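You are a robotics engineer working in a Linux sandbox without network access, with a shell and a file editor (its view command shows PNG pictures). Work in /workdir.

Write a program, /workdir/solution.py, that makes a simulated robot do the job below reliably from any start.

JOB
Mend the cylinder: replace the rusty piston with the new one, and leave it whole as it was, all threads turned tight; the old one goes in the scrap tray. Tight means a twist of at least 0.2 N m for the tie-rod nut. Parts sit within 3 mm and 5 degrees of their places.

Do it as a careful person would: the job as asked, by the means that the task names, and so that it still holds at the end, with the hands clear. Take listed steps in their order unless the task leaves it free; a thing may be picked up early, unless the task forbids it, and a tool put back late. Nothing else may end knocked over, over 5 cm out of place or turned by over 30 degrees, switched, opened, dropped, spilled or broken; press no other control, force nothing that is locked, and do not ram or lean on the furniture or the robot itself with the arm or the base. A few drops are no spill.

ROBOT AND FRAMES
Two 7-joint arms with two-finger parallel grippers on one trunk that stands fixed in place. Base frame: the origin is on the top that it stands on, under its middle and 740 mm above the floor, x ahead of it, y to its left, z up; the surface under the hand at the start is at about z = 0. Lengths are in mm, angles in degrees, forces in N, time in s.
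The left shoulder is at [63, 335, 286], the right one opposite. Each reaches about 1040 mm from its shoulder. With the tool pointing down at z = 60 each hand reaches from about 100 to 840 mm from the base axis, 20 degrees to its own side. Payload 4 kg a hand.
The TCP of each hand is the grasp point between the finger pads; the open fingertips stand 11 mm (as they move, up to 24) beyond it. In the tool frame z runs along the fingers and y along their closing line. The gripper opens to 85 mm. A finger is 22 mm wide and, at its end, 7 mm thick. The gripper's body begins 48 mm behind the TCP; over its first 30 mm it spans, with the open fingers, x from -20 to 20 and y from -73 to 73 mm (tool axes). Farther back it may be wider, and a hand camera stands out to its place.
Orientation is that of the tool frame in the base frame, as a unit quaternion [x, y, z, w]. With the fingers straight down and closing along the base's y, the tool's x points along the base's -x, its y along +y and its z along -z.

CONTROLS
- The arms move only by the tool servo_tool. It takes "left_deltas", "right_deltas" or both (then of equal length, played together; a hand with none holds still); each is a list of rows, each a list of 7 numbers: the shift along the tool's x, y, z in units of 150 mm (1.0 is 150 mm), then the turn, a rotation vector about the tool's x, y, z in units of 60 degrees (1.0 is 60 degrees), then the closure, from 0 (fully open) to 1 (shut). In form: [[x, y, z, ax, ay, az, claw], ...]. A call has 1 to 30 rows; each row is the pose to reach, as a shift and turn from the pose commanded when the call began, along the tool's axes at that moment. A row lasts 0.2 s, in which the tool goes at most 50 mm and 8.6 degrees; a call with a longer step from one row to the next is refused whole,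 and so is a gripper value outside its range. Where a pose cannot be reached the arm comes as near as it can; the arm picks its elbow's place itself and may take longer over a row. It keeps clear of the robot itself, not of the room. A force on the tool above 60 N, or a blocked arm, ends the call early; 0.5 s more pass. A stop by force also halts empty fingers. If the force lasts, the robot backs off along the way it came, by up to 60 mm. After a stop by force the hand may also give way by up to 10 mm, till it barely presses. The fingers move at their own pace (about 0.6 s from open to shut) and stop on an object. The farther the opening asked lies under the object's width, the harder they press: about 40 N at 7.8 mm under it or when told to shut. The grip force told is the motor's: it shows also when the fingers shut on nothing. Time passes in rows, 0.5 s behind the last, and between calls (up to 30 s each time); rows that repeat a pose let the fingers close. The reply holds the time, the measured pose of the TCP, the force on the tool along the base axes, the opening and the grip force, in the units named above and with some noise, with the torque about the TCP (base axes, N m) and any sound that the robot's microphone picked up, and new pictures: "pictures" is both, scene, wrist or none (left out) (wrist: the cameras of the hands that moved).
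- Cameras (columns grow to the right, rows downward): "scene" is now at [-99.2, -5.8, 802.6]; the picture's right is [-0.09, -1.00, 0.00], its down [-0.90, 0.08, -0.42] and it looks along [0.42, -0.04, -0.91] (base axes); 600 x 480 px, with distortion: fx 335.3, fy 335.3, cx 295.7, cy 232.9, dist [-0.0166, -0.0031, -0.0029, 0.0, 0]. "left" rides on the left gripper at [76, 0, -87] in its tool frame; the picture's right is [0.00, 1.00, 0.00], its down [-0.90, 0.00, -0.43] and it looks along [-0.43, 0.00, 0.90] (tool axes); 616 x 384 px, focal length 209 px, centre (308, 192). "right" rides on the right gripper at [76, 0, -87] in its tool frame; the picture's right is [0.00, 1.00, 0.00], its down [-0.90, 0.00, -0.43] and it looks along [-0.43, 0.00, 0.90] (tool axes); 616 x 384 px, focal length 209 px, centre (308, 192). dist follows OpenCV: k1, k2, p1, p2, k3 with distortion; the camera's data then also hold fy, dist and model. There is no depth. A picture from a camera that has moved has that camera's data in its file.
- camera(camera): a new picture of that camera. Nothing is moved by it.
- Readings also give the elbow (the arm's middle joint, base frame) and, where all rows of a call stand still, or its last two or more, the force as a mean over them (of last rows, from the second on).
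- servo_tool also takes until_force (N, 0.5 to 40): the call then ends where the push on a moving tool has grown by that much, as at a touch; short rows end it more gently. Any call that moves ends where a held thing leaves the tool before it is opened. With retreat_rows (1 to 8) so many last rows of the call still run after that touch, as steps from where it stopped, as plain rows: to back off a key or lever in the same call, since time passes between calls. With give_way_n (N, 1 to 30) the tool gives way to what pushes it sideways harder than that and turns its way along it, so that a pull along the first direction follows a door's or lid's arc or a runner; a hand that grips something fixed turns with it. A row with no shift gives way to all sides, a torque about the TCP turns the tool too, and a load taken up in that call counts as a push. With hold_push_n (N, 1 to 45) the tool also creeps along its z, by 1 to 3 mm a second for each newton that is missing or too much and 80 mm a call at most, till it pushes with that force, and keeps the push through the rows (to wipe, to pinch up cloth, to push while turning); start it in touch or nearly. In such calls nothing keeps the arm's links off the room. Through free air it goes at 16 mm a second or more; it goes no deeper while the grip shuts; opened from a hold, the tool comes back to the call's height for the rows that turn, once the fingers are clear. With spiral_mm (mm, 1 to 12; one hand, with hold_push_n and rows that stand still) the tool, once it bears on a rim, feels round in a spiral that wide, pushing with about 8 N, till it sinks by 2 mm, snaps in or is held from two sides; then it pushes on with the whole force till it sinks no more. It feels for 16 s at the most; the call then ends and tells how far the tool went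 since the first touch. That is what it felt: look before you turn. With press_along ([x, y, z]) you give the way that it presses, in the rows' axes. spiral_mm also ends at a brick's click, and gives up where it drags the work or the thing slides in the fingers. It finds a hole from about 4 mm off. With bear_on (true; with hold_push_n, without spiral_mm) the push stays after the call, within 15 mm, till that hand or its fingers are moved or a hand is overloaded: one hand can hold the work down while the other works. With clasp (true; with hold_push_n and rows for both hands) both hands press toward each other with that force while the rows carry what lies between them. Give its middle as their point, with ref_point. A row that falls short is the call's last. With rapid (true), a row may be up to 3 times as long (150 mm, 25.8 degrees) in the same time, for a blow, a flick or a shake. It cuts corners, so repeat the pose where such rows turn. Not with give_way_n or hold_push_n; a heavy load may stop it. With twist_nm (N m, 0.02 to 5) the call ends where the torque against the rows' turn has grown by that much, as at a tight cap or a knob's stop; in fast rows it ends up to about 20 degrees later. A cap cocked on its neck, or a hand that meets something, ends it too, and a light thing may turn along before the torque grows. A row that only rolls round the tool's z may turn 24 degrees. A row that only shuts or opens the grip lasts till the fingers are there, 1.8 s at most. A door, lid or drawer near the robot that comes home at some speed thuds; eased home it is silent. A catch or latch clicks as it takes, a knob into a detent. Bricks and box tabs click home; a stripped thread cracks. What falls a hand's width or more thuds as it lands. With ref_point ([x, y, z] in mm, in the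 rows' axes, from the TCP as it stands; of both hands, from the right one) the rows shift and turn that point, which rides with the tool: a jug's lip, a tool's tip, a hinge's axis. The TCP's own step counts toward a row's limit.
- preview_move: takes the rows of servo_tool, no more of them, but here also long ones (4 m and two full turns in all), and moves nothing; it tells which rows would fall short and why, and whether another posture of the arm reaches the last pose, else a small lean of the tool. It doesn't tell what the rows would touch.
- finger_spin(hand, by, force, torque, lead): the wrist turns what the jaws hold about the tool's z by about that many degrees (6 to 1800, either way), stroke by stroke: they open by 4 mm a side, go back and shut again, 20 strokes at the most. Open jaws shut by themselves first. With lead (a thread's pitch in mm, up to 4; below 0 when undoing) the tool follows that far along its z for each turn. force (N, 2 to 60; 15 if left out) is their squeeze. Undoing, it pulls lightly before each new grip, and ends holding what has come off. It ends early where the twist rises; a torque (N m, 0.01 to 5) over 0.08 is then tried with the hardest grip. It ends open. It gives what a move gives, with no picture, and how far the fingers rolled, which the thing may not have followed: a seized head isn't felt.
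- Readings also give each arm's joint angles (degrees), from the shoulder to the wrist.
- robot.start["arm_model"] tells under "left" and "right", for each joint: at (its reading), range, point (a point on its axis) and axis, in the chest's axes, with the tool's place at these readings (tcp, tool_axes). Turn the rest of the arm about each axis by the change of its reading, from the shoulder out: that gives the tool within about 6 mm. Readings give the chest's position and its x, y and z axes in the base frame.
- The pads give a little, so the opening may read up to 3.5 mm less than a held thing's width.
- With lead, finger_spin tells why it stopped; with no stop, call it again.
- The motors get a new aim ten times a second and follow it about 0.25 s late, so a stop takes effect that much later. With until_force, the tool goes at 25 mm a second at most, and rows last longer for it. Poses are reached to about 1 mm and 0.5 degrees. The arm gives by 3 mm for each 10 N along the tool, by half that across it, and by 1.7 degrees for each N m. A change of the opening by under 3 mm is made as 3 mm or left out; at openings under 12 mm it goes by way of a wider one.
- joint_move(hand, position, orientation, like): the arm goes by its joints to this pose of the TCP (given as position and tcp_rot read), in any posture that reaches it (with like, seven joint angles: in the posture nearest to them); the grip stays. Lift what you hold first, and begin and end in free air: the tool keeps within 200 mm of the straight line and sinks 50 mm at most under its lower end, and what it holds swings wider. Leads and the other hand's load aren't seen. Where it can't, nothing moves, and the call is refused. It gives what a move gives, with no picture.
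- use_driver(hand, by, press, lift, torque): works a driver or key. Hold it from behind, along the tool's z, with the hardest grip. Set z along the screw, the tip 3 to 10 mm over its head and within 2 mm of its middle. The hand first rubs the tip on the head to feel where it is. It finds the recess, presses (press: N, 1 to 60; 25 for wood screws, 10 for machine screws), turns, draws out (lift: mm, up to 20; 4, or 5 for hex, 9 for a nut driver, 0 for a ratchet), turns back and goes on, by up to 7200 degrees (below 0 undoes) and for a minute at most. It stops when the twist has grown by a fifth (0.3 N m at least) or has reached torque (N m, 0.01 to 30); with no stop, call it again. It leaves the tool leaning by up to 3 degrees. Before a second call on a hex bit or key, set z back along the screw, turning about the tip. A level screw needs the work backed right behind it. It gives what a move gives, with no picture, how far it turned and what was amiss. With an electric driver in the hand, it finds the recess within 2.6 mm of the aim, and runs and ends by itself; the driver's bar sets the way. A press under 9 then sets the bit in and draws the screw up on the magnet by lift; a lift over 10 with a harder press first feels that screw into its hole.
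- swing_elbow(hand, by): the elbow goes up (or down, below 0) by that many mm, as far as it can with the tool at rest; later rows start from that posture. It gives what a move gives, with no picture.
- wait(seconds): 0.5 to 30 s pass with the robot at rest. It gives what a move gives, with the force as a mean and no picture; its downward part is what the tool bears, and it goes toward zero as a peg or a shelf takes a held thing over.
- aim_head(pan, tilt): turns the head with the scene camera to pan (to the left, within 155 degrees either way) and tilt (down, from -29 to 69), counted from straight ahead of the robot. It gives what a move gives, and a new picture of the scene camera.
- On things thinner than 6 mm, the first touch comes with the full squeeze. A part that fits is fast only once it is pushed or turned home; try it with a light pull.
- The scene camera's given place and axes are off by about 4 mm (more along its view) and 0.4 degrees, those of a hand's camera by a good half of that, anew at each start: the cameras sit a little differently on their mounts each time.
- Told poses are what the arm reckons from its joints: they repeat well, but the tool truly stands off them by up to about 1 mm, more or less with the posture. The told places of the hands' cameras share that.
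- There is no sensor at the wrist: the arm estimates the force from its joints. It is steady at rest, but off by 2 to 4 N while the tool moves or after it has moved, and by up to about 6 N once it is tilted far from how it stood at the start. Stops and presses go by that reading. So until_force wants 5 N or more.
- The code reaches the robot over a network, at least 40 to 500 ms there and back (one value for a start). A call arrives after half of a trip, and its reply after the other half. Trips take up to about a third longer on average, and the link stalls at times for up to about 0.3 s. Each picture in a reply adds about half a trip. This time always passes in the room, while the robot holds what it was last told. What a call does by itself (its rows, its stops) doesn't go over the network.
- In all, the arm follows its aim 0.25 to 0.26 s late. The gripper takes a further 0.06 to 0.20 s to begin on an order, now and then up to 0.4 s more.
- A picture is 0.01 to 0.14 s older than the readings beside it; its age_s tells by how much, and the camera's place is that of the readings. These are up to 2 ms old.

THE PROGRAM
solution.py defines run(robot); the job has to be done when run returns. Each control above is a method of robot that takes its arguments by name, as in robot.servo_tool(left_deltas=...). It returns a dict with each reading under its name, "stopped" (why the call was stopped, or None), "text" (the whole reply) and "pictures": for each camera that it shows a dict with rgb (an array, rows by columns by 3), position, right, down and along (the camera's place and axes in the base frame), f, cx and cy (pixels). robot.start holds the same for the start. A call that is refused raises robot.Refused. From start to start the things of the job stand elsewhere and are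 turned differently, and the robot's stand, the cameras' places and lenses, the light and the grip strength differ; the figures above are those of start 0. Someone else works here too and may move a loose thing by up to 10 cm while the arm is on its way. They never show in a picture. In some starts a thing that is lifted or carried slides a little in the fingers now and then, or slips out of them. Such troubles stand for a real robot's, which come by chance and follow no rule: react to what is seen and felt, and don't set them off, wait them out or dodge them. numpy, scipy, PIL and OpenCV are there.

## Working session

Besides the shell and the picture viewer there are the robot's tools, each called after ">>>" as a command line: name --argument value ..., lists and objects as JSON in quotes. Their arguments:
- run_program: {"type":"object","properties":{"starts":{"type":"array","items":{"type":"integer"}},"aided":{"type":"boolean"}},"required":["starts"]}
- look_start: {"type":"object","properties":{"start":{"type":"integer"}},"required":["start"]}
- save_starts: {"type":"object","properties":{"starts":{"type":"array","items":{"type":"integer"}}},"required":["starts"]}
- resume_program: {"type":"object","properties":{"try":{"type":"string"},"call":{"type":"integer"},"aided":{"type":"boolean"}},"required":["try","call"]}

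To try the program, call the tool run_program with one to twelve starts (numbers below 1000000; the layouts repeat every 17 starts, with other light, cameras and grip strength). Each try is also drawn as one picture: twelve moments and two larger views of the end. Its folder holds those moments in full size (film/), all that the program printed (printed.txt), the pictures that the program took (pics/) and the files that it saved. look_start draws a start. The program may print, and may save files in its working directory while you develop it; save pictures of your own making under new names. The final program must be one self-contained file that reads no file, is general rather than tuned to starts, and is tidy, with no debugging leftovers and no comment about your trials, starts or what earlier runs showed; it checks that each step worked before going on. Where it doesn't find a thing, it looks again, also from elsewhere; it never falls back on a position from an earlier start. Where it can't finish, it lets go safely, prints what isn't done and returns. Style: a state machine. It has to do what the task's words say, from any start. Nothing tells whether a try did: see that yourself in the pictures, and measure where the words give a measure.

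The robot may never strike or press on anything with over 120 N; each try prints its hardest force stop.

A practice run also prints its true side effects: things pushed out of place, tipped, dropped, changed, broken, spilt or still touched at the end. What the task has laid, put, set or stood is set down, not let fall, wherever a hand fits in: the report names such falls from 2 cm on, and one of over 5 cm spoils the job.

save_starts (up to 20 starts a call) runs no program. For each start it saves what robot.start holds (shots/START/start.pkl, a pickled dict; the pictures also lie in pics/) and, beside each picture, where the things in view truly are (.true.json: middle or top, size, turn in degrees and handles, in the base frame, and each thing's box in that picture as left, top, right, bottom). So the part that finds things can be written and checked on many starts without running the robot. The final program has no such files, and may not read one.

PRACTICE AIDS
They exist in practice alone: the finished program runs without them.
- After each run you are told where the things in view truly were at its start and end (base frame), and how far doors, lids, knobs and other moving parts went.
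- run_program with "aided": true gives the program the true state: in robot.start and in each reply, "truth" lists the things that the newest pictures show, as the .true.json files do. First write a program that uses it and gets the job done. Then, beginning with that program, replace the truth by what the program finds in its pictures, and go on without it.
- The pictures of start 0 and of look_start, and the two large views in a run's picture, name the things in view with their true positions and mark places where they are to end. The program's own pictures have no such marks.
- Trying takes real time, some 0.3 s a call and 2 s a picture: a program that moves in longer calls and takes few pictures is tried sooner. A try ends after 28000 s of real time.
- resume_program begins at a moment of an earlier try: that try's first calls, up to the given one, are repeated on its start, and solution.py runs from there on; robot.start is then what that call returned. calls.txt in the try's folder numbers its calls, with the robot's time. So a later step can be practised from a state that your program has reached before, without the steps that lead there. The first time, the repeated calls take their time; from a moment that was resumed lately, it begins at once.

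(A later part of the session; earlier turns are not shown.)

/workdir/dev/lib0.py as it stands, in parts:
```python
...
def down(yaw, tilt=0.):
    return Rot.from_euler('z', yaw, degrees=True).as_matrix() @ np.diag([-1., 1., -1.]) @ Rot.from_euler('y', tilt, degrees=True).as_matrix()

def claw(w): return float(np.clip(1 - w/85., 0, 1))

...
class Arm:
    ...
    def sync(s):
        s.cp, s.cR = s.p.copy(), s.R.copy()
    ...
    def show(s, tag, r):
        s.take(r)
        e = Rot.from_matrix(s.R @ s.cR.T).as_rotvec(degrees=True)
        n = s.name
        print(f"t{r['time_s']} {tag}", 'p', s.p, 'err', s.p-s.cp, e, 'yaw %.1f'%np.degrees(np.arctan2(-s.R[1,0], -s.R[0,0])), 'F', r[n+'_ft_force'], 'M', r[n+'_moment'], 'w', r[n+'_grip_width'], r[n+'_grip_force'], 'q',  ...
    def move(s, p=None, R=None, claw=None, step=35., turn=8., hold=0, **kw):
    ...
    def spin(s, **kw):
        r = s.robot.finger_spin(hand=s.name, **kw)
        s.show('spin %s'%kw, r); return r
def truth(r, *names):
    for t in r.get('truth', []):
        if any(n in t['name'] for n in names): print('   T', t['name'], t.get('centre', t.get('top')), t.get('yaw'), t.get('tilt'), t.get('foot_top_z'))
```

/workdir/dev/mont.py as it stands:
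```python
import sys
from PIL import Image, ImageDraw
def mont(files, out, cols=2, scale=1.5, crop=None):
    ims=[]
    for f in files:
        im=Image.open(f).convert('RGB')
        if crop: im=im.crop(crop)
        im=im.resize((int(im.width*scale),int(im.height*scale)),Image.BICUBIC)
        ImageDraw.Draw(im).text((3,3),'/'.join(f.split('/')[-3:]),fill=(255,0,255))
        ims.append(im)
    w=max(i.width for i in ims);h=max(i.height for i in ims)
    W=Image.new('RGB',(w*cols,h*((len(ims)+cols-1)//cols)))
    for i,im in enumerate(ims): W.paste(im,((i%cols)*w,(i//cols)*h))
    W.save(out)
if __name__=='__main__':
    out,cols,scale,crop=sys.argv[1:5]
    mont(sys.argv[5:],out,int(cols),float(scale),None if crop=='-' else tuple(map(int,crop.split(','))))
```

>>> run_program --starts '[0]' --aided true

```text
start 0: the program ran to its end; ended at 227 s after 19 calls; force stops 0; side effects: cy nut2 is still touched; picture: runs/004_start0/film.png
truly, at the start (base frame, mm): new piston middle [184.0, -280.0, 50.0], turned 142.0 degrees; cylinder head middle [247.0, -111.0, 92.0], turned -90.0 degrees; tie-rod nut middle [223.0, -80.0, 108.0], turned -90.0 degrees; tie-rod nut middle [223.0, -142.0, 108.0], turned -90.0 degrees; tie-rod nut middle [285.0, -80.0, 108.0], turned -90.0 degrees; tie-rod nut middle [285.0, -142.0, 108.0], turned -90.0 degrees; rusty piston middle [254.0, -111.0, 80.0], turned -90.0 degrees; scrap tray top [224.0, 152.0, 4.0], turned -62.0 degrees; cylinder leaflet middle [582.0, -111.0, 133.0], turned -93.0 degrees; black solenoid middle [369.0, -371.0, 16.0], turned -93.0 degrees; stock carton middle [599.0, 206.0, 45.0], turned -91.0 degrees; green solenoid middle [389.0, -491.0, 16.0], turned -99.0 degrees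; stock carton middle [599.0, -428.0, 50.0], turned -89.0 degrees; stock carton middle [599.0, -608.0, 65.0], turned -90.0 degrees
truly, at the end (base frame, mm): new piston middle [184.0, -280.0, 50.0], turned 142.0 degrees; cylinder head middle [247.0, -111.0, 92.0], turned -90.0 degrees; tie-rod nut middle [223.0, -80.0, 108.0], turned -90.0 degrees; tie-rod nut middle [223.0, -142.0, 108.0], turned -90.0 degrees; tie-rod nut middle [286.0, -78.0, 132.0], turned 56.0 degrees; tie-rod nut middle [285.0, -142.0, 108.0], turned -90.0 degrees; rusty piston middle [254.0, -111.0, 80.0], turned -90.0 degrees; scrap tray top [224.0, 152.0, 4.0], turned -62.0 degrees; scrap tray middle [224.0, 152.0, 15.0], turned -62.0 degrees; cylinder leaflet middle [582.0, -111.0, 133.0], turned -93.0 degrees; black solenoid middle [369.0, -371.0, 16.0], turned -93.0 degrees; green solenoid middle [389.0, -491.0, 16.0], turned -99.0 degrees; stock carton middle [599.0, -428.0, 50.0], turned -89.0 degrees; stock carton middle [599.0, -608.0, 65.0], turned -90.0 degrees; stock carton middle [599.0, 206.0, 45.0], turned -91.0 degrees
out the tool's z of: [90.0, 0.0]
   T tie-rod nut [223.0, -80.0, 108.0] -90.0 0 [94.0, 122.0]
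   T tie-rod nut [223.0, -142.0, 108.0] -90.0 0 [94.0, 122.0]
   T tie-rod nut [286.0, -77.0, 160.0] 56.0 1 [146.0, 174.0]
   T tie-rod nut [285.0, -142.0, 108.0] -90.0 0 [94.0, 122.0]
t220.1 move p [286.5 -77.3 168.1] err [ 1.5  2.7 19.8] [  0.18   0.52 146.79] yaw -3.2 F [-1.7, 0.8, 1.1] M [-0.14, -0.26, 0.28] w 25.2 39.6 q [100.0, 81.1, 117.8, 96.6, -77.1, 116.3, -175.1] None left joints allow a turn about the tool's z of: [20.0, 0.0]
t223.9 move p [286.8 -77.8 154.5] err [ 1.8  2.2 20.2] [  0.03   0.48 146.79] yaw -3.2 F [-2.0, -0.6, 1.1] M [0.06, -0.4, 0.14] w 25.2 39.9 q [99.8, 83.2, 117.9, 97.6, -78.9, 116.6, -174.8] None left joints allow a turn about the tool's z of: [10.0, 0.0]
   T tie-rod nut [223.0, -80.0, 108.0] -90.0 0 [94.0, 122.0]
   T tie-rod nut [223.0, -142.0, 108.0] -90.0 0 [94.0, 122.0]
   T tie-rod nut [286.0, -78.0, 132.0] 56.0 1 [118.0, 146.0]
   T tie-rod nut [285.0, -142.0, 108.0] -90.0 0 [94.0, 122.0]
t226.5 spin {'by': 1800, 'force': 15, 'lead': 1.25, 'torque': 0.3} p [286.9 -77.8 154.7] err [ 1.9  2.2 20.4] [  0.03   0.48 146.79] yaw -3.2 F [-2.0, -0.6, 1.1] M [0.07, -0.41, 0.13] w 25.2 40.2 q [99.8, 83.2, 117.9, 97.5, -78.9, 116.6, -174.8] the wrist has no room to roll fingers rolled: 0.0 | strokes: 0 | stopped: the wrist has no room to roll
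   T tie-rod nut [223.0, -80.0, 108.0] -90.0 0 [94.0, 122.0]
   T tie-rod nut [223.0, -142.0, 108.0] -90.0 0 [94.0, 122.0]
   T tie-rod nut [286.0, -78.0, 132.0] 56.0 1 [118.0, 147.0]
   T tie-rod nut [285.0, -142.0, 108.0] -90.0 0 [94.0, 122.0]
time_s: 226.5
left_position: [286.9, -77.8, 154.7]
left_tcp_rot: [0.028, 1.0, -0.003, -0.001]
left_ft_force: [-2.0, -0.6, 1.1]
left_mean force: [-2.0, -0.61, 1.08]
left_moment: [0.07, -0.41, 0.13]
left_grip_width: 25.2
left_grip_force: 40.2
left_joint angles: [99.8, 83.2, 117.9, 97.5, -78.9, 116.6, -174.8]
left_elbow: [2.9, -84.8, 330.2]
right_position: [403.2, -364.6, 346.2]
right_tcp_rot: [0.001, 1.0, 0.0, 0.001]
right_ft_force: [0.2, -0.1, 0.0]
right_mean force: [0.27, -0.12, 0.02]
right_moment: [0.01, 0.03, 0.01]
right_grip_width: 85.2
right_grip_force: 0.1
right_joint angles: [110.0, -35.7, 74.9, 95.9, 34.4, 93.8, 144.1]
right_elbow: [152.2, -553.0, 631.0]
chest position: [0.1, 0.2, 285.7]
chest axes: [[1.0, 0.0, 0.0], [0.0, 1.0, 0.0], [0.0, 0.0, 1.0]]
head pan, tilt: [-5.4, 65.1]
fingers rolled: 0.0
strokes: 0
stopped: the wrist has no room to roll
```

```bash
cd /workdir; grep -v "223.0\|-142.0" $(ls -d runs/* | tail -1)/printed.txt | head -40
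```

```text
t1.3 move p [449.5 -23.5 330.1] err [-0.5 -0.5  0.1] [ 0.   -0.23  0.  ] yaw -0.0 F [0.1, -0.6, 0.4] M [0.11, -0.06, 0.19] w 85.2 0.0 q [34.7, 31.0, -14.2, 61.4, 7.4, 88.3, 132.8] None left joints allow a turn about the tool's z of: [50.0, -340.0]
t3.2 move p [299.7  -0.2 329.7] err [-0.3 -0.2 -0.3] [ 0.14 -0.08  0.13] yaw 30.1 F [0.2, -0.5, 0.2] M [0.11, 0.03, 0.33] w 85.2 0.0 q [44.0, 14.3, -13.1, 86.2, 3.4, 80.0, 92.6] None left joints allow a turn about the tool's z of: [90.0, -280.0]
t5.2 move p [ 253.6 -111.3  250.1] err [-0.4 -0.3  0.1] [ 0.36 -0.02  0.02] yaw 30.0 F [-1.3, 0.2, -0.1] M [-0.1, -0.25, 0.15] w 85.2 0.1 q [57.5, 27.2, -13.6, 82.5, 6.6, 71.3, 78.2] None left joints allow a turn about the tool's z of: [140.0, -300.0]
t7.1 move p [284.1 -80.3 169.8] err [-0.9 -0.3 -0.2] [ 0.03 -0.11  0.02] yaw 30.0 F [-1.4, -1.8, 1.7] M [0.26, -0.14, 0.1] w 36.4 0.1 q [52.5, 30.2, -13.2, 93.9, 8.1, 56.9, 81.6] None left joints allow a turn about the tool's z of: [140.0, -320.0]
t9.3 move p [285.3 -80.3 128. ] err [ 0.3 -0.3  0. ] [ 0.03 -0.11  0.02] yaw 30.0 F [-1.0, 0.1, 1.7] M [-0.02, -0.24, 0.15] w 36.4 0.1 q [53.7, 33.5, -11.2, 97.0, 8.2, 50.4, 81.6] None left joints allow a turn about the tool's z of: [140.0, -320.0]
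   T tie-rod nut [285.0, -80.0, 108.0] -90.0 0 [94.0, 122.0]
t72.5 spin {'by': -1800, 'force': 30, 'lead': -1.25} p [285.2 -80.1 131.4] err [ 0.2 -0.1  3.4] [  0.15  -0.08 -60.27] yaw -30.3 F [-2.0, -0.1, -0.8] M [0.0, -0.36, 0.07] w 38.0 0.0 q [96.2, 42.6, 57.7, 98.6, -40.2, 61.9, -175.1] None fingers rolled: -840.0 | strokes: 5
   T tie-rod nut [285.0, -80.0, 111.0] 30.0 0 [97.0, 125.0]
t143.0 spin {'by': -1800, 'force': 30, 'lead': -1.25} p [285.1 -79.9 134.6] err [0.1 0.1 6.6] [ -0.36   0.4  -60.27] yaw -30.3 F [-1.3, -0.1, 0.2] M [0.07, -0.14, 0.11] w 38.0 0.0 q [95.5, 42.1, 57.0, 98.1, -39.7, 62.6, -175.2] None fingers rolled: -720.0 | strokes: 5
   T tie-rod nut [285.0, -80.0, 113.0] 29.0 0 [99.0, 127.0]
t212.0 spin {'by': -1800, 'force': 30, 'lead': -1.25} p [285.5 -80.4 142.3] err [ 0.5 -0.4 14.3] [ -0.23  -0.06 -60.74] yaw -30.7 F [-0.8, 0.1, -1.4] M [-0.06, -0.2, 0.2] w 25.2 39.4 q [98.5, 44.1, 63.3, 97.9, -43.1, 65.9, -172.0] it has come off its thread and is still held fingers rolled: -720.0 | strokes: 5 | stopped: it has come off its thread and is still held
   T tie-rod nut [285.0, -80.0, 121.0] 29.0 1 [107.0, 135.0]
t214.2 move p [285.3 -80.3 182.9] err [-0.2  0.1  0.6] [ 0.11 -0.03 -0.  ] yaw -30.7 F [-0.7, 0.2, -1.9] M [-0.04, -0.22, 0.12] w 25.2 39.5 q [102.2, 44.9, 73.0, 94.7, -44.5, 74.7, -170.4] None left joints allow a turn about the tool's z of: [360.0, -20.0]
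   T tie-rod nut [285.0, -80.0, 160.0] 29.0 1 [146.0, 175.0]
t216.5 move p [285.4 -79.1 182.7] err [-0.1  1.3  0.4] [  -0.31    0.02 -123.44] yaw -3.4 F [-0.6, -1.6, -0.6] M [0.38, -0.25, 0.22] w 25.2 39.5 q [99.7, 80.0, 118.9, 94.8, -76.2, 117.5, -175.5] None left hand out of reach, approached as far as the arm can: row 4 (row 4: joint 6, 7 at its end (1 is at the shoulder); short by 1.0 mm and 5.0 degrees) | left joints allow a turn about the tool's z of: [70.0, 0.0]
   T tie-rod nut [285.0, -79.0, 160.0] 56.0 1 [146.0, 175.0]
t217.7 move p [285.4 -79.1 182.9] err [-59.6   0.9  20.6] [  0.35   0.18 176.56] yaw -3.4 F [-0.6, -1.5, -0.5] M [0.38, -0.25, 0.21] w 25.2 39.9 q [99.7, 80.0, 118.9, 94.8, -76.2, 117.5, -175.5] None left hand out of reach, approached as far as the arm can: row 1 (row 1: joint 6, 7 at its end (1 is at the shoulder); short by 8.0 mm and 7.0 degrees) | left joints allow a turn about the tool's z of: [60.0, 0.0]
   T tie-rod nut [285.0, -79.0, 161.0] 56.0 1 [146.0, 175.0]
t218.9 move p [286.6 -77.  182.6] err [ 1.6  3.  20.3] [  0.03   0.48 146.79] yaw -3.2 F [-0.9, -1.2, 0.8] M [0.23, -0.29, 0.07] w 25.2 39.6 q [99.7, 79.9, 118.8, 95.4, -76.2, 117.3, -175.2] None left hand out of reach, approached as far as the arm can: row 1 (row 1: joint 6, 7 at its end (1 is at the shoulder); short by 14.0 mm and 7.0 degrees) | left joints allow a turn about the tool's z of: [90.0, 0.0]
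   T tie-rod nut [286.0, -77.0, 160.0] 56.0 1 [146.0, 174.0]
t220.1 move p [286.5 -77.3 168.1] err [ 1.5  2.7 19.8] [  0.18   0.52 146.79] yaw -3.2 F [-1.7, 0.8, 1.1] M [-0.14, -0.26, 0.28] w 25.2 39.6 q [100.0, 81.1, 117.8, 96.6, -77.1, 116.3, -175.1] None left joints allow a turn about the tool's z of: [20.0, 0.0]
t223.9 move p [286.8 -77.8 154.5] err [ 1.8  2.2 20.2] [  0.03   0.48 146.79] yaw -3.2 F [-2.0, -0.6, 1.1] M [0.06, -0.4, 0.14] w 25.2 39.9 q [99.8, 83.2, 117.9, 97.6, -78.9, 116.6, -174.8] None left joints allow a turn about the tool's z of: [10.0, 0.0]
   T tie-rod nut [286.0, -78.0, 132.0] 56.0 1 [118.0, 146.0]
t226.5 spin {'by': 1800, 'force': 15, 'lead': 1.25, 'torque': 0.3} p [286.9 -77.8 154.7] err [ 1.9  2.2 20.4] [  0.03   0.48 146.79] yaw -3.2 F [-2.0, -0.6, 1.1] M [0.07, -0.41, 0.13] w 25.2 40.2 q [99.8, 83.2, 117.9, 97.5, -78.9, 116.6, -174.8] the wrist has no room to roll fingers rolled: 0.0 | strokes: 0 | stopped: the wrist has no room to roll
   T tie-rod nut [286.0, -78.0, 132.0] 56.0 1 [118.0, 147.0]
time_s: 226.5
left_position: [286.9, -77.8, 154.7]
left_tcp_rot: [0.028, 1.0, -0.003, -0.001]
left_ft_force: [-2.0, -0.6, 1.1]
left_mean force: [-2.0, -0.61, 1.08]
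left_moment: [0.07, -0.41, 0.13]
left_grip_width: 25.2
left_grip_force: 40.2
left_joint angles: [99.8, 83.2, 117.9, 97.5, -78.9, 116.6, -174.8]
left_elbow: [2.9, -84.8, 330.2]
right_position: [403.2, -364.6, 346.2]
right_tcp_rot: [0.001, 1.0, 0.0, 0.001]
right_ft_force: [0.2, -0.1, 0.0]
right_mean force: [0.27, -0.12, 0.02]
right_moment: [0.01, 0.03, 0.01]
```

```bash
cd /workdir; P=runs/004_start0/pics; ls $P/*left.png; python3 dev/mont.py /tmp/a.png 3 2 158,100,458,340 $(ls $P/*left.png | sed -n '2,10p')
```

```text
runs/004_start0/pics/000_left.png
runs/004_start0/pics/005_left.png
runs/004_start0/pics/006_left.png
runs/004_start0/pics/009_left.png
runs/004_start0/pics/012_left.png
runs/004_start0/pics/015_left.png
runs/004_start0/pics/016_left.png
runs/004_start0/pics/017_left.png
runs/004_start0/pics/018_left.png
runs/004_start0/pics/019_left.png
runs/004_start0/pics/021_left.png
runs/004_start0/pics/024_left.png
```

View /tmp/a.png

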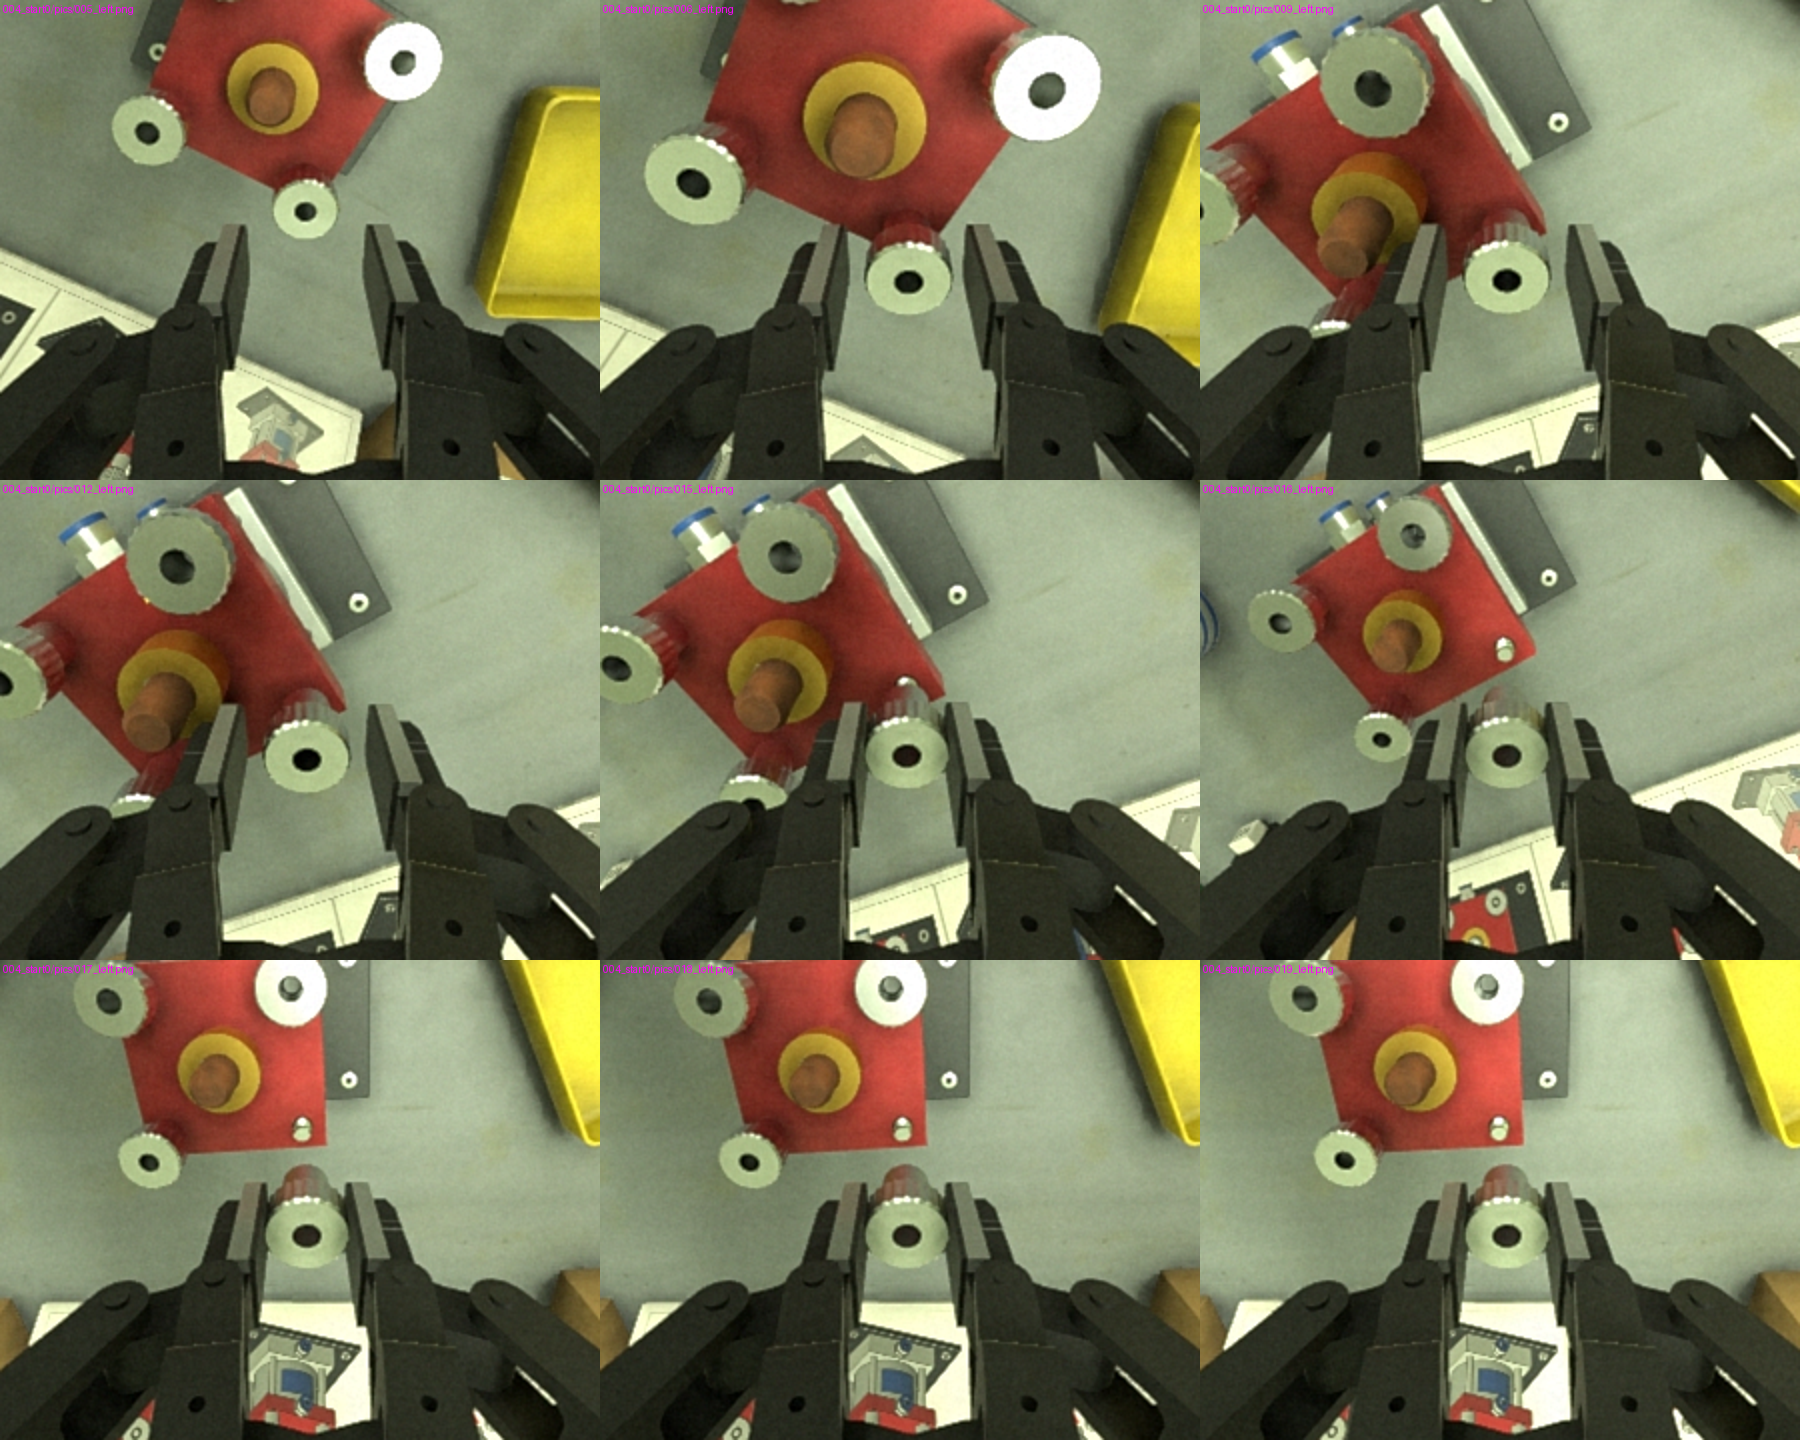

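```bash
cd /workdir; cat >> dev/lib0.py <<'EOF'

def play(a, steps, tag='play', **kw):
    """steps: list of (dz_up, dyaw, claw) absolute offsets from the commanded pose."""
    rows = [[0., 0., -dz/150, 0., 0., -dy/60, c] for dz, dy, c in steps]
    r = a.robot.servo_tool(**{a.name+'_deltas': rows}, **kw)
    dz, dy, c = steps[-1]
    a.cp = a.cp + [0, 0, dz]; a.cR = Rot.from_euler('z', dy, degrees=True).as_matrix() @ a.cR; a.claw = c
    a.show(tag, r)
    if r['stopped']: a.sync()
    return r
def roll(y0, y1, z0, z1, c, step=23.):
    n = int(np.ceil(abs(y1-y0)/step))
    return [(z0+(z1-z0)*k/n, y0+(y1-y0)*k/n, c) for k in range(1, n+1)]
EOF
cat dev/lib0.py > solution.py; cat >> solution.py <<'EOF'

def run(robot):
    a = Arm(robot, 'left')
    C = np.array([254., -111, 0])
    a.move([450, -23, 330])
    a.move([300, 0, 330], down(0))
    a.move(C+[0,0,250], down(-10))
    N = C+[31,31,0]
    S = 260.; L = S/360*1.25; OP = claw(33); CL = claw(16)
    a.move(N+[0,0,170], claw=claw(35), hold=1)
    a.move(N+[0,0,128], step=10, hold=1)
    try:
        robot.preview_move(left_deltas=[[0,0,-0.001,0,0,-23/60,OP]])
    except Exception as e: print('E', e)
    for k in range(12):
        st = []
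        y0 = 0; z0 = 0
        if k:
            z0 = -3; y0 = -S
            st += [(z0, 0, CL), (z0, 0, OP)] + roll(0, y0, z0, z0, OP)
        st += [(z0, y0, CL)]
        try:
            r = play(a, st + roll(y0, y0+S, z0, z0+L, CL) + [(z0+L+3, y0+S, CL)]*3, 'undo%d'%k)
        except robot.Refused as e:
            print('refused', e)
            r = play(a, st + roll(y0, y0+S, z0, z0, CL) + [(z0+L+3, y0+S, CL)]*3, 'undo%d'%k)
        if a.cp[2]-a.p[2] < 1.0 and r['left_ft_force'][2] > -4: break
    z0 = a.p[2]
    a.move(a.cp+[0,0,25], step=10, pictures='wrist'); truth(a.r, 'nut')
    a.move(a.cp, down(260))
    a.move(N+[0,0,z0+4])
    a.move(N+[0,0,z0-10], step=1, until_force=6, pictures='wrist'); truth(a.r, 'nut')
    a.move(N+[0,0,a.p[2]-1.5], down(260), hold=2)
    S = 280.; L = S/360*1.25
    r = play(a, roll(0, -S, 0, -L, CL, 14)+[(-L, -S, CL)]*2, 'on')
    truth(robot.camera(camera='left'), 'nut')
    r = play(a, [(5, 0, CL)]*3, 'pull')
    r = play(a, [(-3.5, 0, CL)]*2, 'back')
    for k in range(12):
        play(a, [(0, 0, OP)] + roll(0, S, 0, 0, OP) + [(0, S, CL)], 'back')
        r = play(a, roll(0, -S, 0, -L, CL), 'do%d'%k, twist_nm=0.3)
        if r['stopped']: break
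    truth(robot.camera(camera='left'), 'nut')
    a.show('wait', robot.wait(seconds=0.5))
    for k in range(6):
        r = play(a, [(0, -1.5, CL)]*3, 'more')
    truth(robot.camera(camera='left'), 'nut')
    play(a, [(0, 0, OP)]*3)
    truth(robot.camera(camera='left'), 'nut')
EOF
```

```text
(no output)
```

>>> run_program --starts '[0]' --aided true

```text
start 0: the program ran to its end; ended at 208 s after 49 calls; force stops 0; side effects: none; picture: runs/005_start0/film.png
truly, at the start (base frame, mm): new piston middle [184.0, -280.0, 50.0], turned 142.0 degrees; cylinder head middle [247.0, -111.0, 92.0], turned -90.0 degrees; tie-rod nut middle [223.0, -80.0, 108.0], turned -90.0 degrees; tie-rod nut middle [223.0, -142.0, 108.0], turned -90.0 degrees; tie-rod nut middle [285.0, -80.0, 108.0], turned -90.0 degrees; tie-rod nut middle [285.0, -142.0, 108.0], turned -90.0 degrees; rusty piston middle [254.0, -111.0, 80.0], turned -90.0 degrees; scrap tray top [224.0, 152.0, 4.0], turned -62.0 degrees; cylinder leaflet middle [582.0, -111.0, 133.0], turned -93.0 degrees; black solenoid middle [369.0, -371.0, 16.0], turned -93.0 degrees; stock carton middle [599.0, 206.0, 45.0], turned -91.0 degrees; green solenoid middle [389.0, -491.0, 16.0], turned -99.0 degrees; stock carton middle [599.0, -428.0, 50.0], turned -89.0 degrees; stock carton middle [599.0, -608.0, 65.0], turned -90.0 degrees
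truly, at the end (base frame, mm): new piston middle [184.0, -280.0, 50.0], turned 142.0 degrees; cylinder head middle [247.0, -111.0, 92.0], turned -90.0 degrees; tie-rod nut middle [223.0, -80.0, 108.0], turned -90.0 degrees; tie-rod nut middle [223.0, -142.0, 108.0], turned -90.0 degrees; tie-rod nut middle [285.0, -80.0, 108.0], turned 79.0 degrees; tie-rod nut middle [285.0, -142.0, 108.0], turned -90.0 degrees; rusty piston middle [254.0, -111.0, 80.0], turned -90.0 degrees; scrap tray top [224.0, 152.0, 4.0], turned -62.0 degrees; scrap tray middle [224.0, 152.0, 15.0], turned -62.0 degrees; cylinder leaflet middle [582.0, -111.0, 133.0], turned -93.0 degrees; black solenoid middle [369.0, -371.0, 16.0], turned -93.0 degrees; green solenoid middle [389.0, -491.0, 16.0], turned -99.0 degrees; stock carton middle [599.0, -428.0, 50.0], turned -89.0 degrees; stock carton middle [599.0, -608.0, 65.0], turned -90.0 degrees; stock carton middle [599.0, 206.0, 45.0], turned -91.0 degrees
4.0, 122.0]
   T tie-rod nut [285.0, -142.0, 108.0] -90.0 0 [94.0, 122.0]
t196.1 wait p [284.4 -80.4 128.2] err [0. 0. 0.] [ 0.04 -0.11  0.4 ] yaw 41.1 F [-1.4, 0.6, 1.3] M [-0.15, -0.35, 0.09] w 24.4 38.1 q [39.2, 37.8, -34.6, 96.3, 25.4, 54.1, 55.6] None 
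t197.6 more p [284.4 -80.4 128.2] err [0. 0. 0.] [-0.07 -0.14  0.52] yaw 39.7 F [-0.6, 1.5, 2.6] M [0.05, 0.02, 0.34] w 24.4 37.7 q [39.0, 37.9, -34.9, 96.4, 25.7, 54.1, 56.7] None left joints allow a turn about the tool's z of: [150.0, -310.0]
t199.1 more p [284.4 -80.4 128.1] err [ 0.   0.  -0.1] [-0.07 -0.14  0.72] yaw 38.4 F [-1.0, 1.6, 2.5] M [-0.11, -0.2, 0.27] w 24.4 37.5 q [38.8, 38.0, -35.3, 96.4, 25.9, 54.1, 57.8] None left joints allow a turn about the tool's z of: [150.0, -310.0]
t200.5 more p [284.4 -80.3 128.1] err [ 0.   0.1 -0.1] [-0.11 -0.03  0.88] yaw 37.1 F [-1.7, 0.4, 1.1] M [0.01, -0.33, 0.3] w 24.4 38.1 q [38.6, 38.1, -35.6, 96.4, 26.2, 54.2, 58.8] None left joints allow a turn about the tool's z of: [150.0, -310.0]
t201.9 more p [284.4 -80.3 128.1] err [ 0.   0.1 -0.1] [-0.23 -0.06  0.93] yaw 35.6 F [-0.3, 0.3, 0.5] M [0.28, 0.04, 0.44] w 24.4 37.8 q [38.3, 38.2, -36.0, 96.5, 26.5, 54.2, 60.1] None left joints allow a turn about the tool's z of: [150.0, -310.0]
t203.4 more p [284.4 -80.3 128.1] err [ 0.   0.1 -0.1] [-0.23 -0.05  0.76] yaw 34.0 F [-0.7, 0.0, 0.9] M [-0.11, -0.06, 0.4] w 24.4 37.6 q [38.1, 38.3, -36.4, 96.4, 26.8, 54.3, 61.3] None left joints allow a turn about the tool's z of: [140.0, -310.0]
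t204.9 more p [284.4 -80.3 128. ] err [ 0.   0.1 -0.2] [-0.23 -0.05  0.92] yaw 32.6 F [-0.3, 0.8, 2.9] M [0.25, 0.1, 0.53] w 24.4 37.8 q [37.8, 38.4, -36.8, 96.4, 27.1, 54.4, 62.6] None left joints allow a turn about the tool's z of: [140.0, -310.0]
   T tie-rod nut [223.0, -80.0, 108.0] -90.0 0 [94.0, 122.0]
   T tie-rod nut [223.0, -142.0, 108.0] -90.0 0 [94.0, 122.0]
   T tie-rod nut [285.0, -80.0, 108.0] 79.0 0 [94.0, 122.0]
   T tie-rod nut [285.0, -142.0, 108.0] -90.0 0 [94.0, 122.0]
t207.1 play p [284.4 -80.2 128. ] err [ 0.   0.2 -0.2] [-0.23 -0.05  0.56] yaw 32.3 F [-0.2, -0.5, 0.8] M [0.15, 0.04, 0.23] w 33.5 0.0 q [37.8, 38.4, -36.9, 96.4, 27.2, 54.4, 62.8] None left joints allow a turn about the tool's z of: [140.0, -310.0]
   T tie-rod nut [223.0, -80.0, 108.0] -90.0 0 [94.0, 122.0]
   T tie-rod nut [223.0, -142.0, 108.0] -90.0 0 [94.0, 122.0]
   T tie-rod nut [285.0, -80.0, 108.0] 79.0 0 [94.0, 122.0]
   T tie-rod nut [285.0, -142.0, 108.0] -90.0 0 [94.0, 122.0]
```

```bash
cd /workdir; grep -v "\[223.0\|-142.0" $(ls -d runs/* | tail -1)/printed.txt | sed 's/left joints allow a turn about the tool.s z of/room/' | head -70
```

```text
t1.3 move p [449.1 -23.5 330. ] err [-0.9 -0.5  0. ] [ 0.   -0.23  0.  ] yaw -0.0 F [0.1, -0.6, 0.2] M [0.05, -0.09, 0.15] w 85.2 0.0 q [34.7, 30.9, -14.2, 61.5, 7.4, 88.2, 132.7] None room: [50.0, -340.0]
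t3.3 move p [299.7  -0.4 330.3] err [-0.3 -0.4  0.3] [0. 0. 0.] yaw -0.0 F [-0.1, -1.5, -0.4] M [0.24, -0.05, 0.33] w 85.2 0.0 q [39.5, 14.7, -19.0, 86.0, 4.9, 80.1, 121.3] None room: [60.0, -310.0]
t5.3 move p [ 253.  -111.6  250.1] err [-1.  -0.6  0.1] [-0.21  0.25  0.02] yaw -10.0 F [-0.7, 0.6, 0.2] M [-0.18, -0.14, 0.18] w 85.2 0.1 q [52.9, 27.8, -20.7, 82.7, 9.8, 71.3, 115.4] None room: [100.0, -340.0]
t6.9 move p [285.  -80.5 170. ] err [ 0.  -0.5  0. ] [-0.21  0.25  0.13] yaw -9.9 F [-1.1, -1.1, 1.4] M [0.26, -0.13, 0.12] w 35.6 0.1 q [47.7, 31.0, -20.1, 93.7, 11.9, 57.3, 118.4] None room: [100.0, -360.0]
t9.0 move p [284.6 -79.8 127.8] err [-0.4  0.2 -0.2] [-0.22  0.13  0.02] yaw -10.0 F [-1.2, -0.2, 1.9] M [-0.07, -0.31, 0.24] w 35.6 0.1 q [49.3, 34.1, -17.7, 97.1, 12.4, 50.6, 117.9] None room: [100.0, -360.0]
t15.2 undo0 p [285.2 -79.9 129.2] err [ 0.2  0.1 -2.7] [0.25 0.04 0.05] yaw -110.0 F [1.8, 1.8, -6.4] M [-0.17, -0.15, -0.03] w 24.8 38.5 q [101.2, 49.7, 70.5, 98.7, -49.9, 69.6, -87.3] None room: [360.0, -100.0]
t24.9 undo1 p [285.  -80.2 129.6] err [ 0.   -0.2  -3.21] [ 0.16 -0.03 -0.11] yaw -110.1 F [1.2, -0.9, -8.5] M [0.03, -0.14, 0.17] w 25.2 33.3 q [100.0, 47.5, 67.0, 98.8, -47.4, 67.1, -89.2] None room: [360.0, -100.0]
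t34.9 undo2 p [284.9 -80.3 130.9] err [-0.1  -0.3  -2.81] [-0.03 -0.16  0.21] yaw -109.8 F [0.4, 0.6, -8.2] M [-0.12, -0.1, 0.11] w 24.8 38.7 q [102.2, 51.2, 73.4, 98.9, -51.9, 71.4, -85.8] None room: [360.0, -100.0]
t44.6 undo3 p [284.8 -80.8 132.1] err [-0.2  -0.8  -2.51] [-0.16  0.03 -0.11] yaw -110.1 F [-0.4, 0.0, -5.3] M [-0.06, -0.22, 0.24] w 24.8 32.1 q [102.0, 50.8, 73.0, 98.8, -51.6, 71.3, -85.7] None room: [360.0, -100.0]
t54.4 undo4 p [285.  -79.9 132.6] err [ 0.    0.1  -2.91] [-0.07  0.09  0.05] yaw -110.0 F [0.4, -0.3, -9.6] M [-0.08, -0.15, 0.12] w 25.2 33.4 q [101.9, 50.5, 72.7, 98.8, -51.2, 71.1, -86.1] None room: [360.0, -100.0]
t64.1 undo5 p [285.2 -80.  133.5] err [ 0.2   0.   -2.92] [-0.16  0.03  0.3 ] yaw -109.7 F [0.7, -0.3, -8.2] M [0.01, -0.04, 0.14] w 24.8 38.9 q [101.0, 48.7, 70.0, 98.7, -49.2, 69.3, -87.9] None room: [360.0, -100.0]
t73.9 undo6 p [285.  -80.3 134.7] err [ 0.   -0.3  -2.62] [ 0.07 -0.09  0.05] yaw -110.0 F [0.4, 0.0, -8.0] M [0.02, -0.18, 0.18] w 24.8 32.3 q [102.9, 52.5, 76.1, 98.6, -53.3, 73.7, -84.6] None room: [360.0, -100.0]
t84.2 undo7 p [285.  -80.3 135.2] err [ 0.   -0.3  -3.02] [-0.03 -0.16  0.05] yaw -110.0 F [0.4, -0.2, -8.6] M [-0.08, -0.36, 0.15] w 25.2 33.5 q [101.2, 48.7, 70.3, 98.5, -49.0, 69.5, -87.9] None room: [360.0, -100.0]
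t94.2 undo8 p [285.  -80.7 139. ] err [ 0.   -0.7  -0.12] [ 0.   0.  -0.2] yaw -110.2 F [-0.6, -0.3, -0.6] M [-0.02, -0.14, 0.04] w 24.8 38.8 q [101.2, 48.3, 70.2, 98.2, -48.5, 69.8, -88.1] None room: [360.0, -100.0]
t95.7 move p [284.9 -79.8 164.8] err [-0.1   0.2   0.68] [ 0.   0.  -0.2] yaw -110.2 F [-0.7, -0.4, -2.1] M [0.16, -0.13, 0.0] w 24.8 39.1 q [101.9, 46.1, 71.8, 96.4, -45.9, 72.5, -89.9] None room: [360.0, -100.0]
   T tie-rod nut [285.0, -80.0, 145.0] 89.0 0 [131.0, 159.0]
t97.0 move p [285.  -80.6 163.8] err [ 0.   -0.6  -0.32] [-0.01 -0.16  0.02] yaw -100.0 F [-0.3, 1.4, -0.3] M [-0.22, -0.07, 0.2] w 24.8 38.8 q [102.5, 47.4, 73.7, 96.3, -47.4, 73.6, -99.1] None room: [360.0, -90.0]
t98.1 move p [285.  -79.9 143.4] err [0.  0.1 0.4] [-0.01 -0.16  0.02] yaw -100.0 F [-1.4, -0.3, -0.1] M [0.04, -0.1, 0.13] w 24.8 39.5 q [101.8, 48.8, 72.0, 98.0, -49.1, 71.2, -97.8] None room: [360.0, -90.0]
t101.0 move p [285.1 -79.7 135.3] err [0.1 0.3 6.3] [-0.01 -0.16  0.02] yaw -100.0 F [-1.1, 0.3, 2.7] M [0.13, -0.38, 0.09] w 24.8 38.6 q [101.8, 49.9, 72.2, 98.6, -50.4, 70.8, -96.8] stopped in row 10 (left hand): the force on the tool changed by as much as was asked; the commanded pose now lies on the row's line, as far along as the tool got room: [360.0, -90.0] | stopped in row 10 (left hand): the force on the tool changed by as much as was asked; the commanded pose now lies on the row's line, as far along as the tool got
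   T tie-rod nut [285.0, -80.0, 116.0] 99.0 0 [102.0, 130.0]
t102.6 move p [285.1 -79.8 135.3] err [0.1 0.2 1.5] [-0.09 -0.07  0.18] yaw -99.8 F [-1.7, 2.6, 5.1] M [0.1, -0.37, 0.08] w 24.8 39.6 q [101.8, 49.9, 72.2, 98.6, -50.3, 70.8, -96.9] None room: [360.0, -90.0]
t108.0 on p [284.7 -79.9 134.2] err [-0.3   0.1   1.37] [ 0.13  0.09 -0.28] yaw -20.3 F [-1.5, 3.2, 4.1] M [0.04, -0.34, 0.07] w 24.8 38.7 q [40.2, 36.8, -32.8, 95.9, 23.4, 54.5, 118.7] None room: [90.0, -360.0]
   T tie-rod nut [285.0, -80.0, 115.0] 177.0 0 [101.0, 129.0]
t110.0 pull p [284.7 -79.9 134.2] err [-0.3   0.1  -3.63] [ 0.15  0.21 -0.04] yaw -20.0 F [-0.3, 1.9, -9.7] M [-0.01, -0.35, 0.02] w 24.8 38.2 q [40.2, 36.8, -32.8, 95.9, 23.4, 54.6, 118.5] None room: [90.0, -360.0]
t111.3 back p [284.7 -79.9 134.2] err [-0.3   0.1  -0.13] [ 0.15  0.21 -0.04] yaw -20.0 F [-1.1, 3.8, -3.8] M [0.04, -0.29, 0.04] w 24.8 39.2 q [40.2, 36.8, -32.8, 95.9, 23.3, 54.6, 118.5] None room: [90.0, -360.0]
t118.9 back p [285.  -80.7 134.6] err [ 0.   -0.7   0.27] [0.25 0.06 0.1 ] yaw -99.9 F [-1.0, 0.1, -0.4] M [-0.04, -0.29, 0.24] w 24.8 39.0 q [103.5, 55.0, 79.4, 98.3, -55.7, 76.8, -92.9] None room: [360.0, -90.0]
t123.7 do0 p [285.4 -80.  133.3] err [ 0.4   0.   -0.06] [ 0.    0.   -0.39] yaw -20.4 F [-3.6, 4.5, 0.1] M [0.01, -0.16, 0.12] w 24.8 38.3 q [21.9, 58.4, -77.4, 95.5, 58.8, 76.3, 90.4] None room: [90.0, -360.0]
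t129.9 back p [284.8 -81.5 133.5] err [-0.2  -1.5   0.14] [-0.06  0.25  0.02] yaw -100.0 F [1.6, -0.5, 1.2] M [0.08, 0.02, 0.16] w 25.2 33.6 q [101.2, 49.7, 71.2, 98.3, -50.2, 70.6, -97.1] None room: [360.0, -90.0]
t134.5 do1 p [286.3 -80.3 132.6] err [ 1.3  -0.3   0.22] [-0.11  0.02 -0.39] yaw -20.4 F [-1.8, 3.6, 0.5] M [0.16, -0.17, 0.12] w 25.2 33.9 q [22.3, 56.6, -74.6, 95.4, 56.7, 74.1, 92.1] None room: [90.0, -360.0]
t141.1 back p [285.1 -80.6 132.9] err [ 0.1  -0.6   0.52] [-0.15  0.18  0.02] yaw -100.0 F [-1.4, 0.4, 3.2] M [0.14, -0.15, 0.04] w 24.8 39.1 q [101.2, 49.3, 70.8, 98.6, -50.0, 70.0, -97.0] None room: [360.0, -90.0]
t146.3 do2 p [285.5 -80.2 131.8] err [ 0.5  -0.2   0.39] [-0.13 -0.09 -0.15] yaw -20.1 F [-2.3, 5.2, 0.7] M [0.04, -0.52, 0.15] w 24.4 38.5 q [22.0, 57.8, -76.3, 95.6, 58.2, 75.4, 90.6] None room: [90.0, -360.0]
t152.7 back p [285.2 -80.5 131.4] err [ 0.2  -0.5  -0.01] [0.1  0.24 0.18] yaw -99.8 F [-1.3, 0.0, 0.2] M [0.1, -0.23, 0.09] w 25.2 39.5 q [102.3, 52.5, 75.2, 98.6, -53.3, 73.4, -94.6] None room: [360.0, -90.0]
t158.0 do3 p [285.2 -80.1 130.2] err [ 0.2  -0.1  -0.24] [ 0.11 -0.02 -0.04] yaw -20.0 F [-3.2, 5.3, 1.1] M [-0.21, -0.2, 0.23] w 24.8 38.8 q [22.7, 56.0, -73.4, 95.6, 56.1, 73.2, 92.0] None room: [90.0, -360.0]
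t164.9 back p [284.9 -81.4 130.3] err [-0.1  -1.4  -0.14] [0.01 0.16 0.18] yaw -99.8 F [0.7, -1.7, 1.1] M [0.13, -0.18, 0.23] w 25.2 33.0 q [102.3, 52.5, 75.0, 98.5, -53.4, 73.1, -94.8] None room: [360.0, -90.0]
t169.7 do4 p [285.8 -80.3 129.2] err [ 0.8  -0.3  -0.27] [-0.06 -0.34 -0.28] yaw -20.3 F [-1.9, 2.1, 1.0] M [0.19, -0.25, 0.33] w 25.2 32.3 q [22.6, 56.2, -73.6, 95.9, 56.7, 73.1, 91.8] None room: [90.0, -360.0]
t176.2 back p [284.9 -80.3 129.7] err [-0.1  -0.3   0.23] [-0.07  0.09  0.02] yaw -100.0 F [-0.1, 0.4, 0.3] M [-0.05, -0.13, 0.21] w 24.4 38.7 q [102.7, 53.3, 76.2, 98.8, -54.3, 73.8, -93.7] None room: [360.0, -90.0]
t180.8 do5 p [285.3 -79.8 128.6] err [0.3  0.2  0.11] [-0.11  0.02 -0.15] yaw -20.1 F [-3.8, 3.7, 0.0] M [0.16, -0.32, 0.05] w 24.4 39.4 q [23.1, 54.6, -71.1, 95.9, 54.5, 71.1, 93.3] None room: [90.0, -360.0]
t188.2 back p [285.  -80.7 128.9] err [ 0.   -0.7   0.41] [ 0.1   0.24 -0.14] yaw -100.1 F [-1.2, -0.1, 2.7] M [0.06, -0.15, 0.04] w 25.2 39.5 q [102.4, 53.1, 75.6, 98.7, -54.0, 73.6, -93.9] None room: [360.0, -90.0]
t194.3 do6 p [284.4 -80.4 128.2] err [-0.6  -0.4   0.68] [ 0.26  0.08 60.71] yaw 40.7 F [-0.7, 1.9, 2.3] M [0.02, -0.13, 0.01] w 24.4 37.3 q [39.2, 37.9, -34.7, 96.3, 25.5, 54.1, 55.8] stopped in row 11 (left hand): the torque grew by the amount asked; the commanded pose is now the measured one room: [150.0, -300.0] | stopped in row 11 (left hand): the torque grew by the amount asked; the commanded pose is now the measured one
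   T tie-rod nut [285.0, -80.0, 108.0] 86.0 0 [94.0, 122.0]
t196.1 wait p [284.4 -80.4 128.2] err [0. 0. 0.] [ 0.04 -0.11  0.4 ] yaw 41.1 F [-1.4, 0.6, 1.3] M [-0.15, -0.35, 0.09] w 24.4 38.1 q [39.2, 37.8, -34.6, 96.3, 25.4, 54.1, 55.6] None 
t197.6 more p [284.4 -80.4 128.2] err [0. 0. 0.] [-0.07 -0.14  0.52] yaw 39.7 F [-0.6, 1.5, 2.6] M [0.05, 0.02, 0.34] w 24.4 37.7 q [39.0, 37.9, -34.9, 96.4, 25.7, 54.1, 56.7] None room: [150.0, -310.0]
t199.1 more p [284.4 -80.4 128.1] err [ 0.   0.  -0.1] [-0.07 -0.14  0.72] yaw 38.4 F [-1.0, 1.6, 2.5] M [-0.11, -0.2, 0.27] w 24.4 37.5 q [38.8, 38.0, -35.3, 96.4, 25.9, 54.1, 57.8] None room: [150.0, -310.0]
t200.5 more p [284.4 -80.3 128.1] err [ 0.   0.1 -0.1] [-0.11 -0.03  0.88] yaw 37.1 F [-1.7, 0.4, 1.1] M [0.01, -0.33, 0.3] w 24.4 38.1 q [38.6, 38.1, -35.6, 96.4, 26.2, 54.2, 58.8] None room: [150.0, -310.0]
t201.9 more p [284.4 -80.3 128.1] err [ 0.   0.1 -0.1] [-0.23 -0.06  0.93] yaw 35.6 F [-0.3, 0.3, 0.5] M [0.28, 0.04, 0.44] w 24.4 37.8 q [38.3, 38.2, -36.0, 96.5, 26.5, 54.2, 60.1] None room: [150.0, -310.0]
t203.4 more p [284.4 -80.3 128.1] err [ 0.   0.1 -0.1] [-0.23 -0.05  0.76] yaw 34.0 F [-0.7, 0.0, 0.9] M [-0.11, -0.06, 0.4] w 24.4 37.6 q [38.1, 38.3, -36.4, 96.4, 26.8, 54.3, 61.3] None room: [140.0, -310.0]
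t204.9 more p [284.4 -80.3 128. ] err [ 0.   0.1 -0.2] [-0.23 -0.05  0.92] yaw 32.6 F [-0.3, 0.8, 2.9] M [0.25, 0.1, 0.53] w 24.4 37.8 q [37.8, 38.4, -36.8, 96.4, 27.1, 54.4, 62.6] None room: [140.0, -310.0]
   T tie-rod nut [285.0, -80.0, 108.0] 79.0 0 [94.0, 122.0]
t207.1 play p [284.4 -80.2 128. ] err [ 0.   0.2 -0.2] [-0.23 -0.05  0.56] yaw 32.3 F [-0.2, -0.5, 0.8] M [0.15, 0.04, 0.23] w 33.5 0.0 q [37.8, 38.4, -36.9, 96.4, 27.2, 54.4, 62.8] None room: [140.0, -310.0]
   T tie-rod nut [285.0, -80.0, 108.0] 79.0 0 [94.0, 122.0]
```

```bash
cd /workdir; cat dev/lib0.py > solution.py; cat >> solution.py <<'EOF'

def T(robot):
    r = robot.camera(camera='left')
    for t in r['truth']:
        if 'nut' in t['name'] and t['centre'][0]>270 and t['centre'][1]>-100: print('   T', t['centre'], t['yaw'])
def run(robot):
    a = Arm(robot, 'left')
    C = np.array([254., -111, 0])
    a.move([450, -23, 330])
    a.move([300, 0, 330], down(50))
    a.move(C+[0,0,250], down(110))
    N = C+[31,31,0]
    OP = claw(33); CL = claw(16)
    a.move(N+[0,0,170], claw=claw(35), hold=1)
    a.move(N+[0,0,128], step=10, hold=1)
    for k in range(2): play(a, [(0, 2, OP)]*3, 'free+')
    play(a, [(0, 0, CL)]*2)
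    for k in range(10): play(a, [(0, 1.5, CL)]*3, 'loosen')
    T(robot)
    play(a, roll(0, 45, 0, 0, CL, 10))
    for k in range(2): play(a, [(0, -2, CL)]*3, 'free-')
    play(a, roll(0, -80, 0, 0, CL, 3), twist_nm=0.25); T(robot)
    for k in range(30):
        play(a, [(0, -2, CL)]*3, 'tight')
        if k % 3 == 2: T(robot)
    play(a, [(0, 0, OP)]*2); T(robot)
    r = a.spin(by=90, force=15, lead=1.25, torque=0.3); print(r.keys()); T(robot)
EOF
```

```text
(no output)
```

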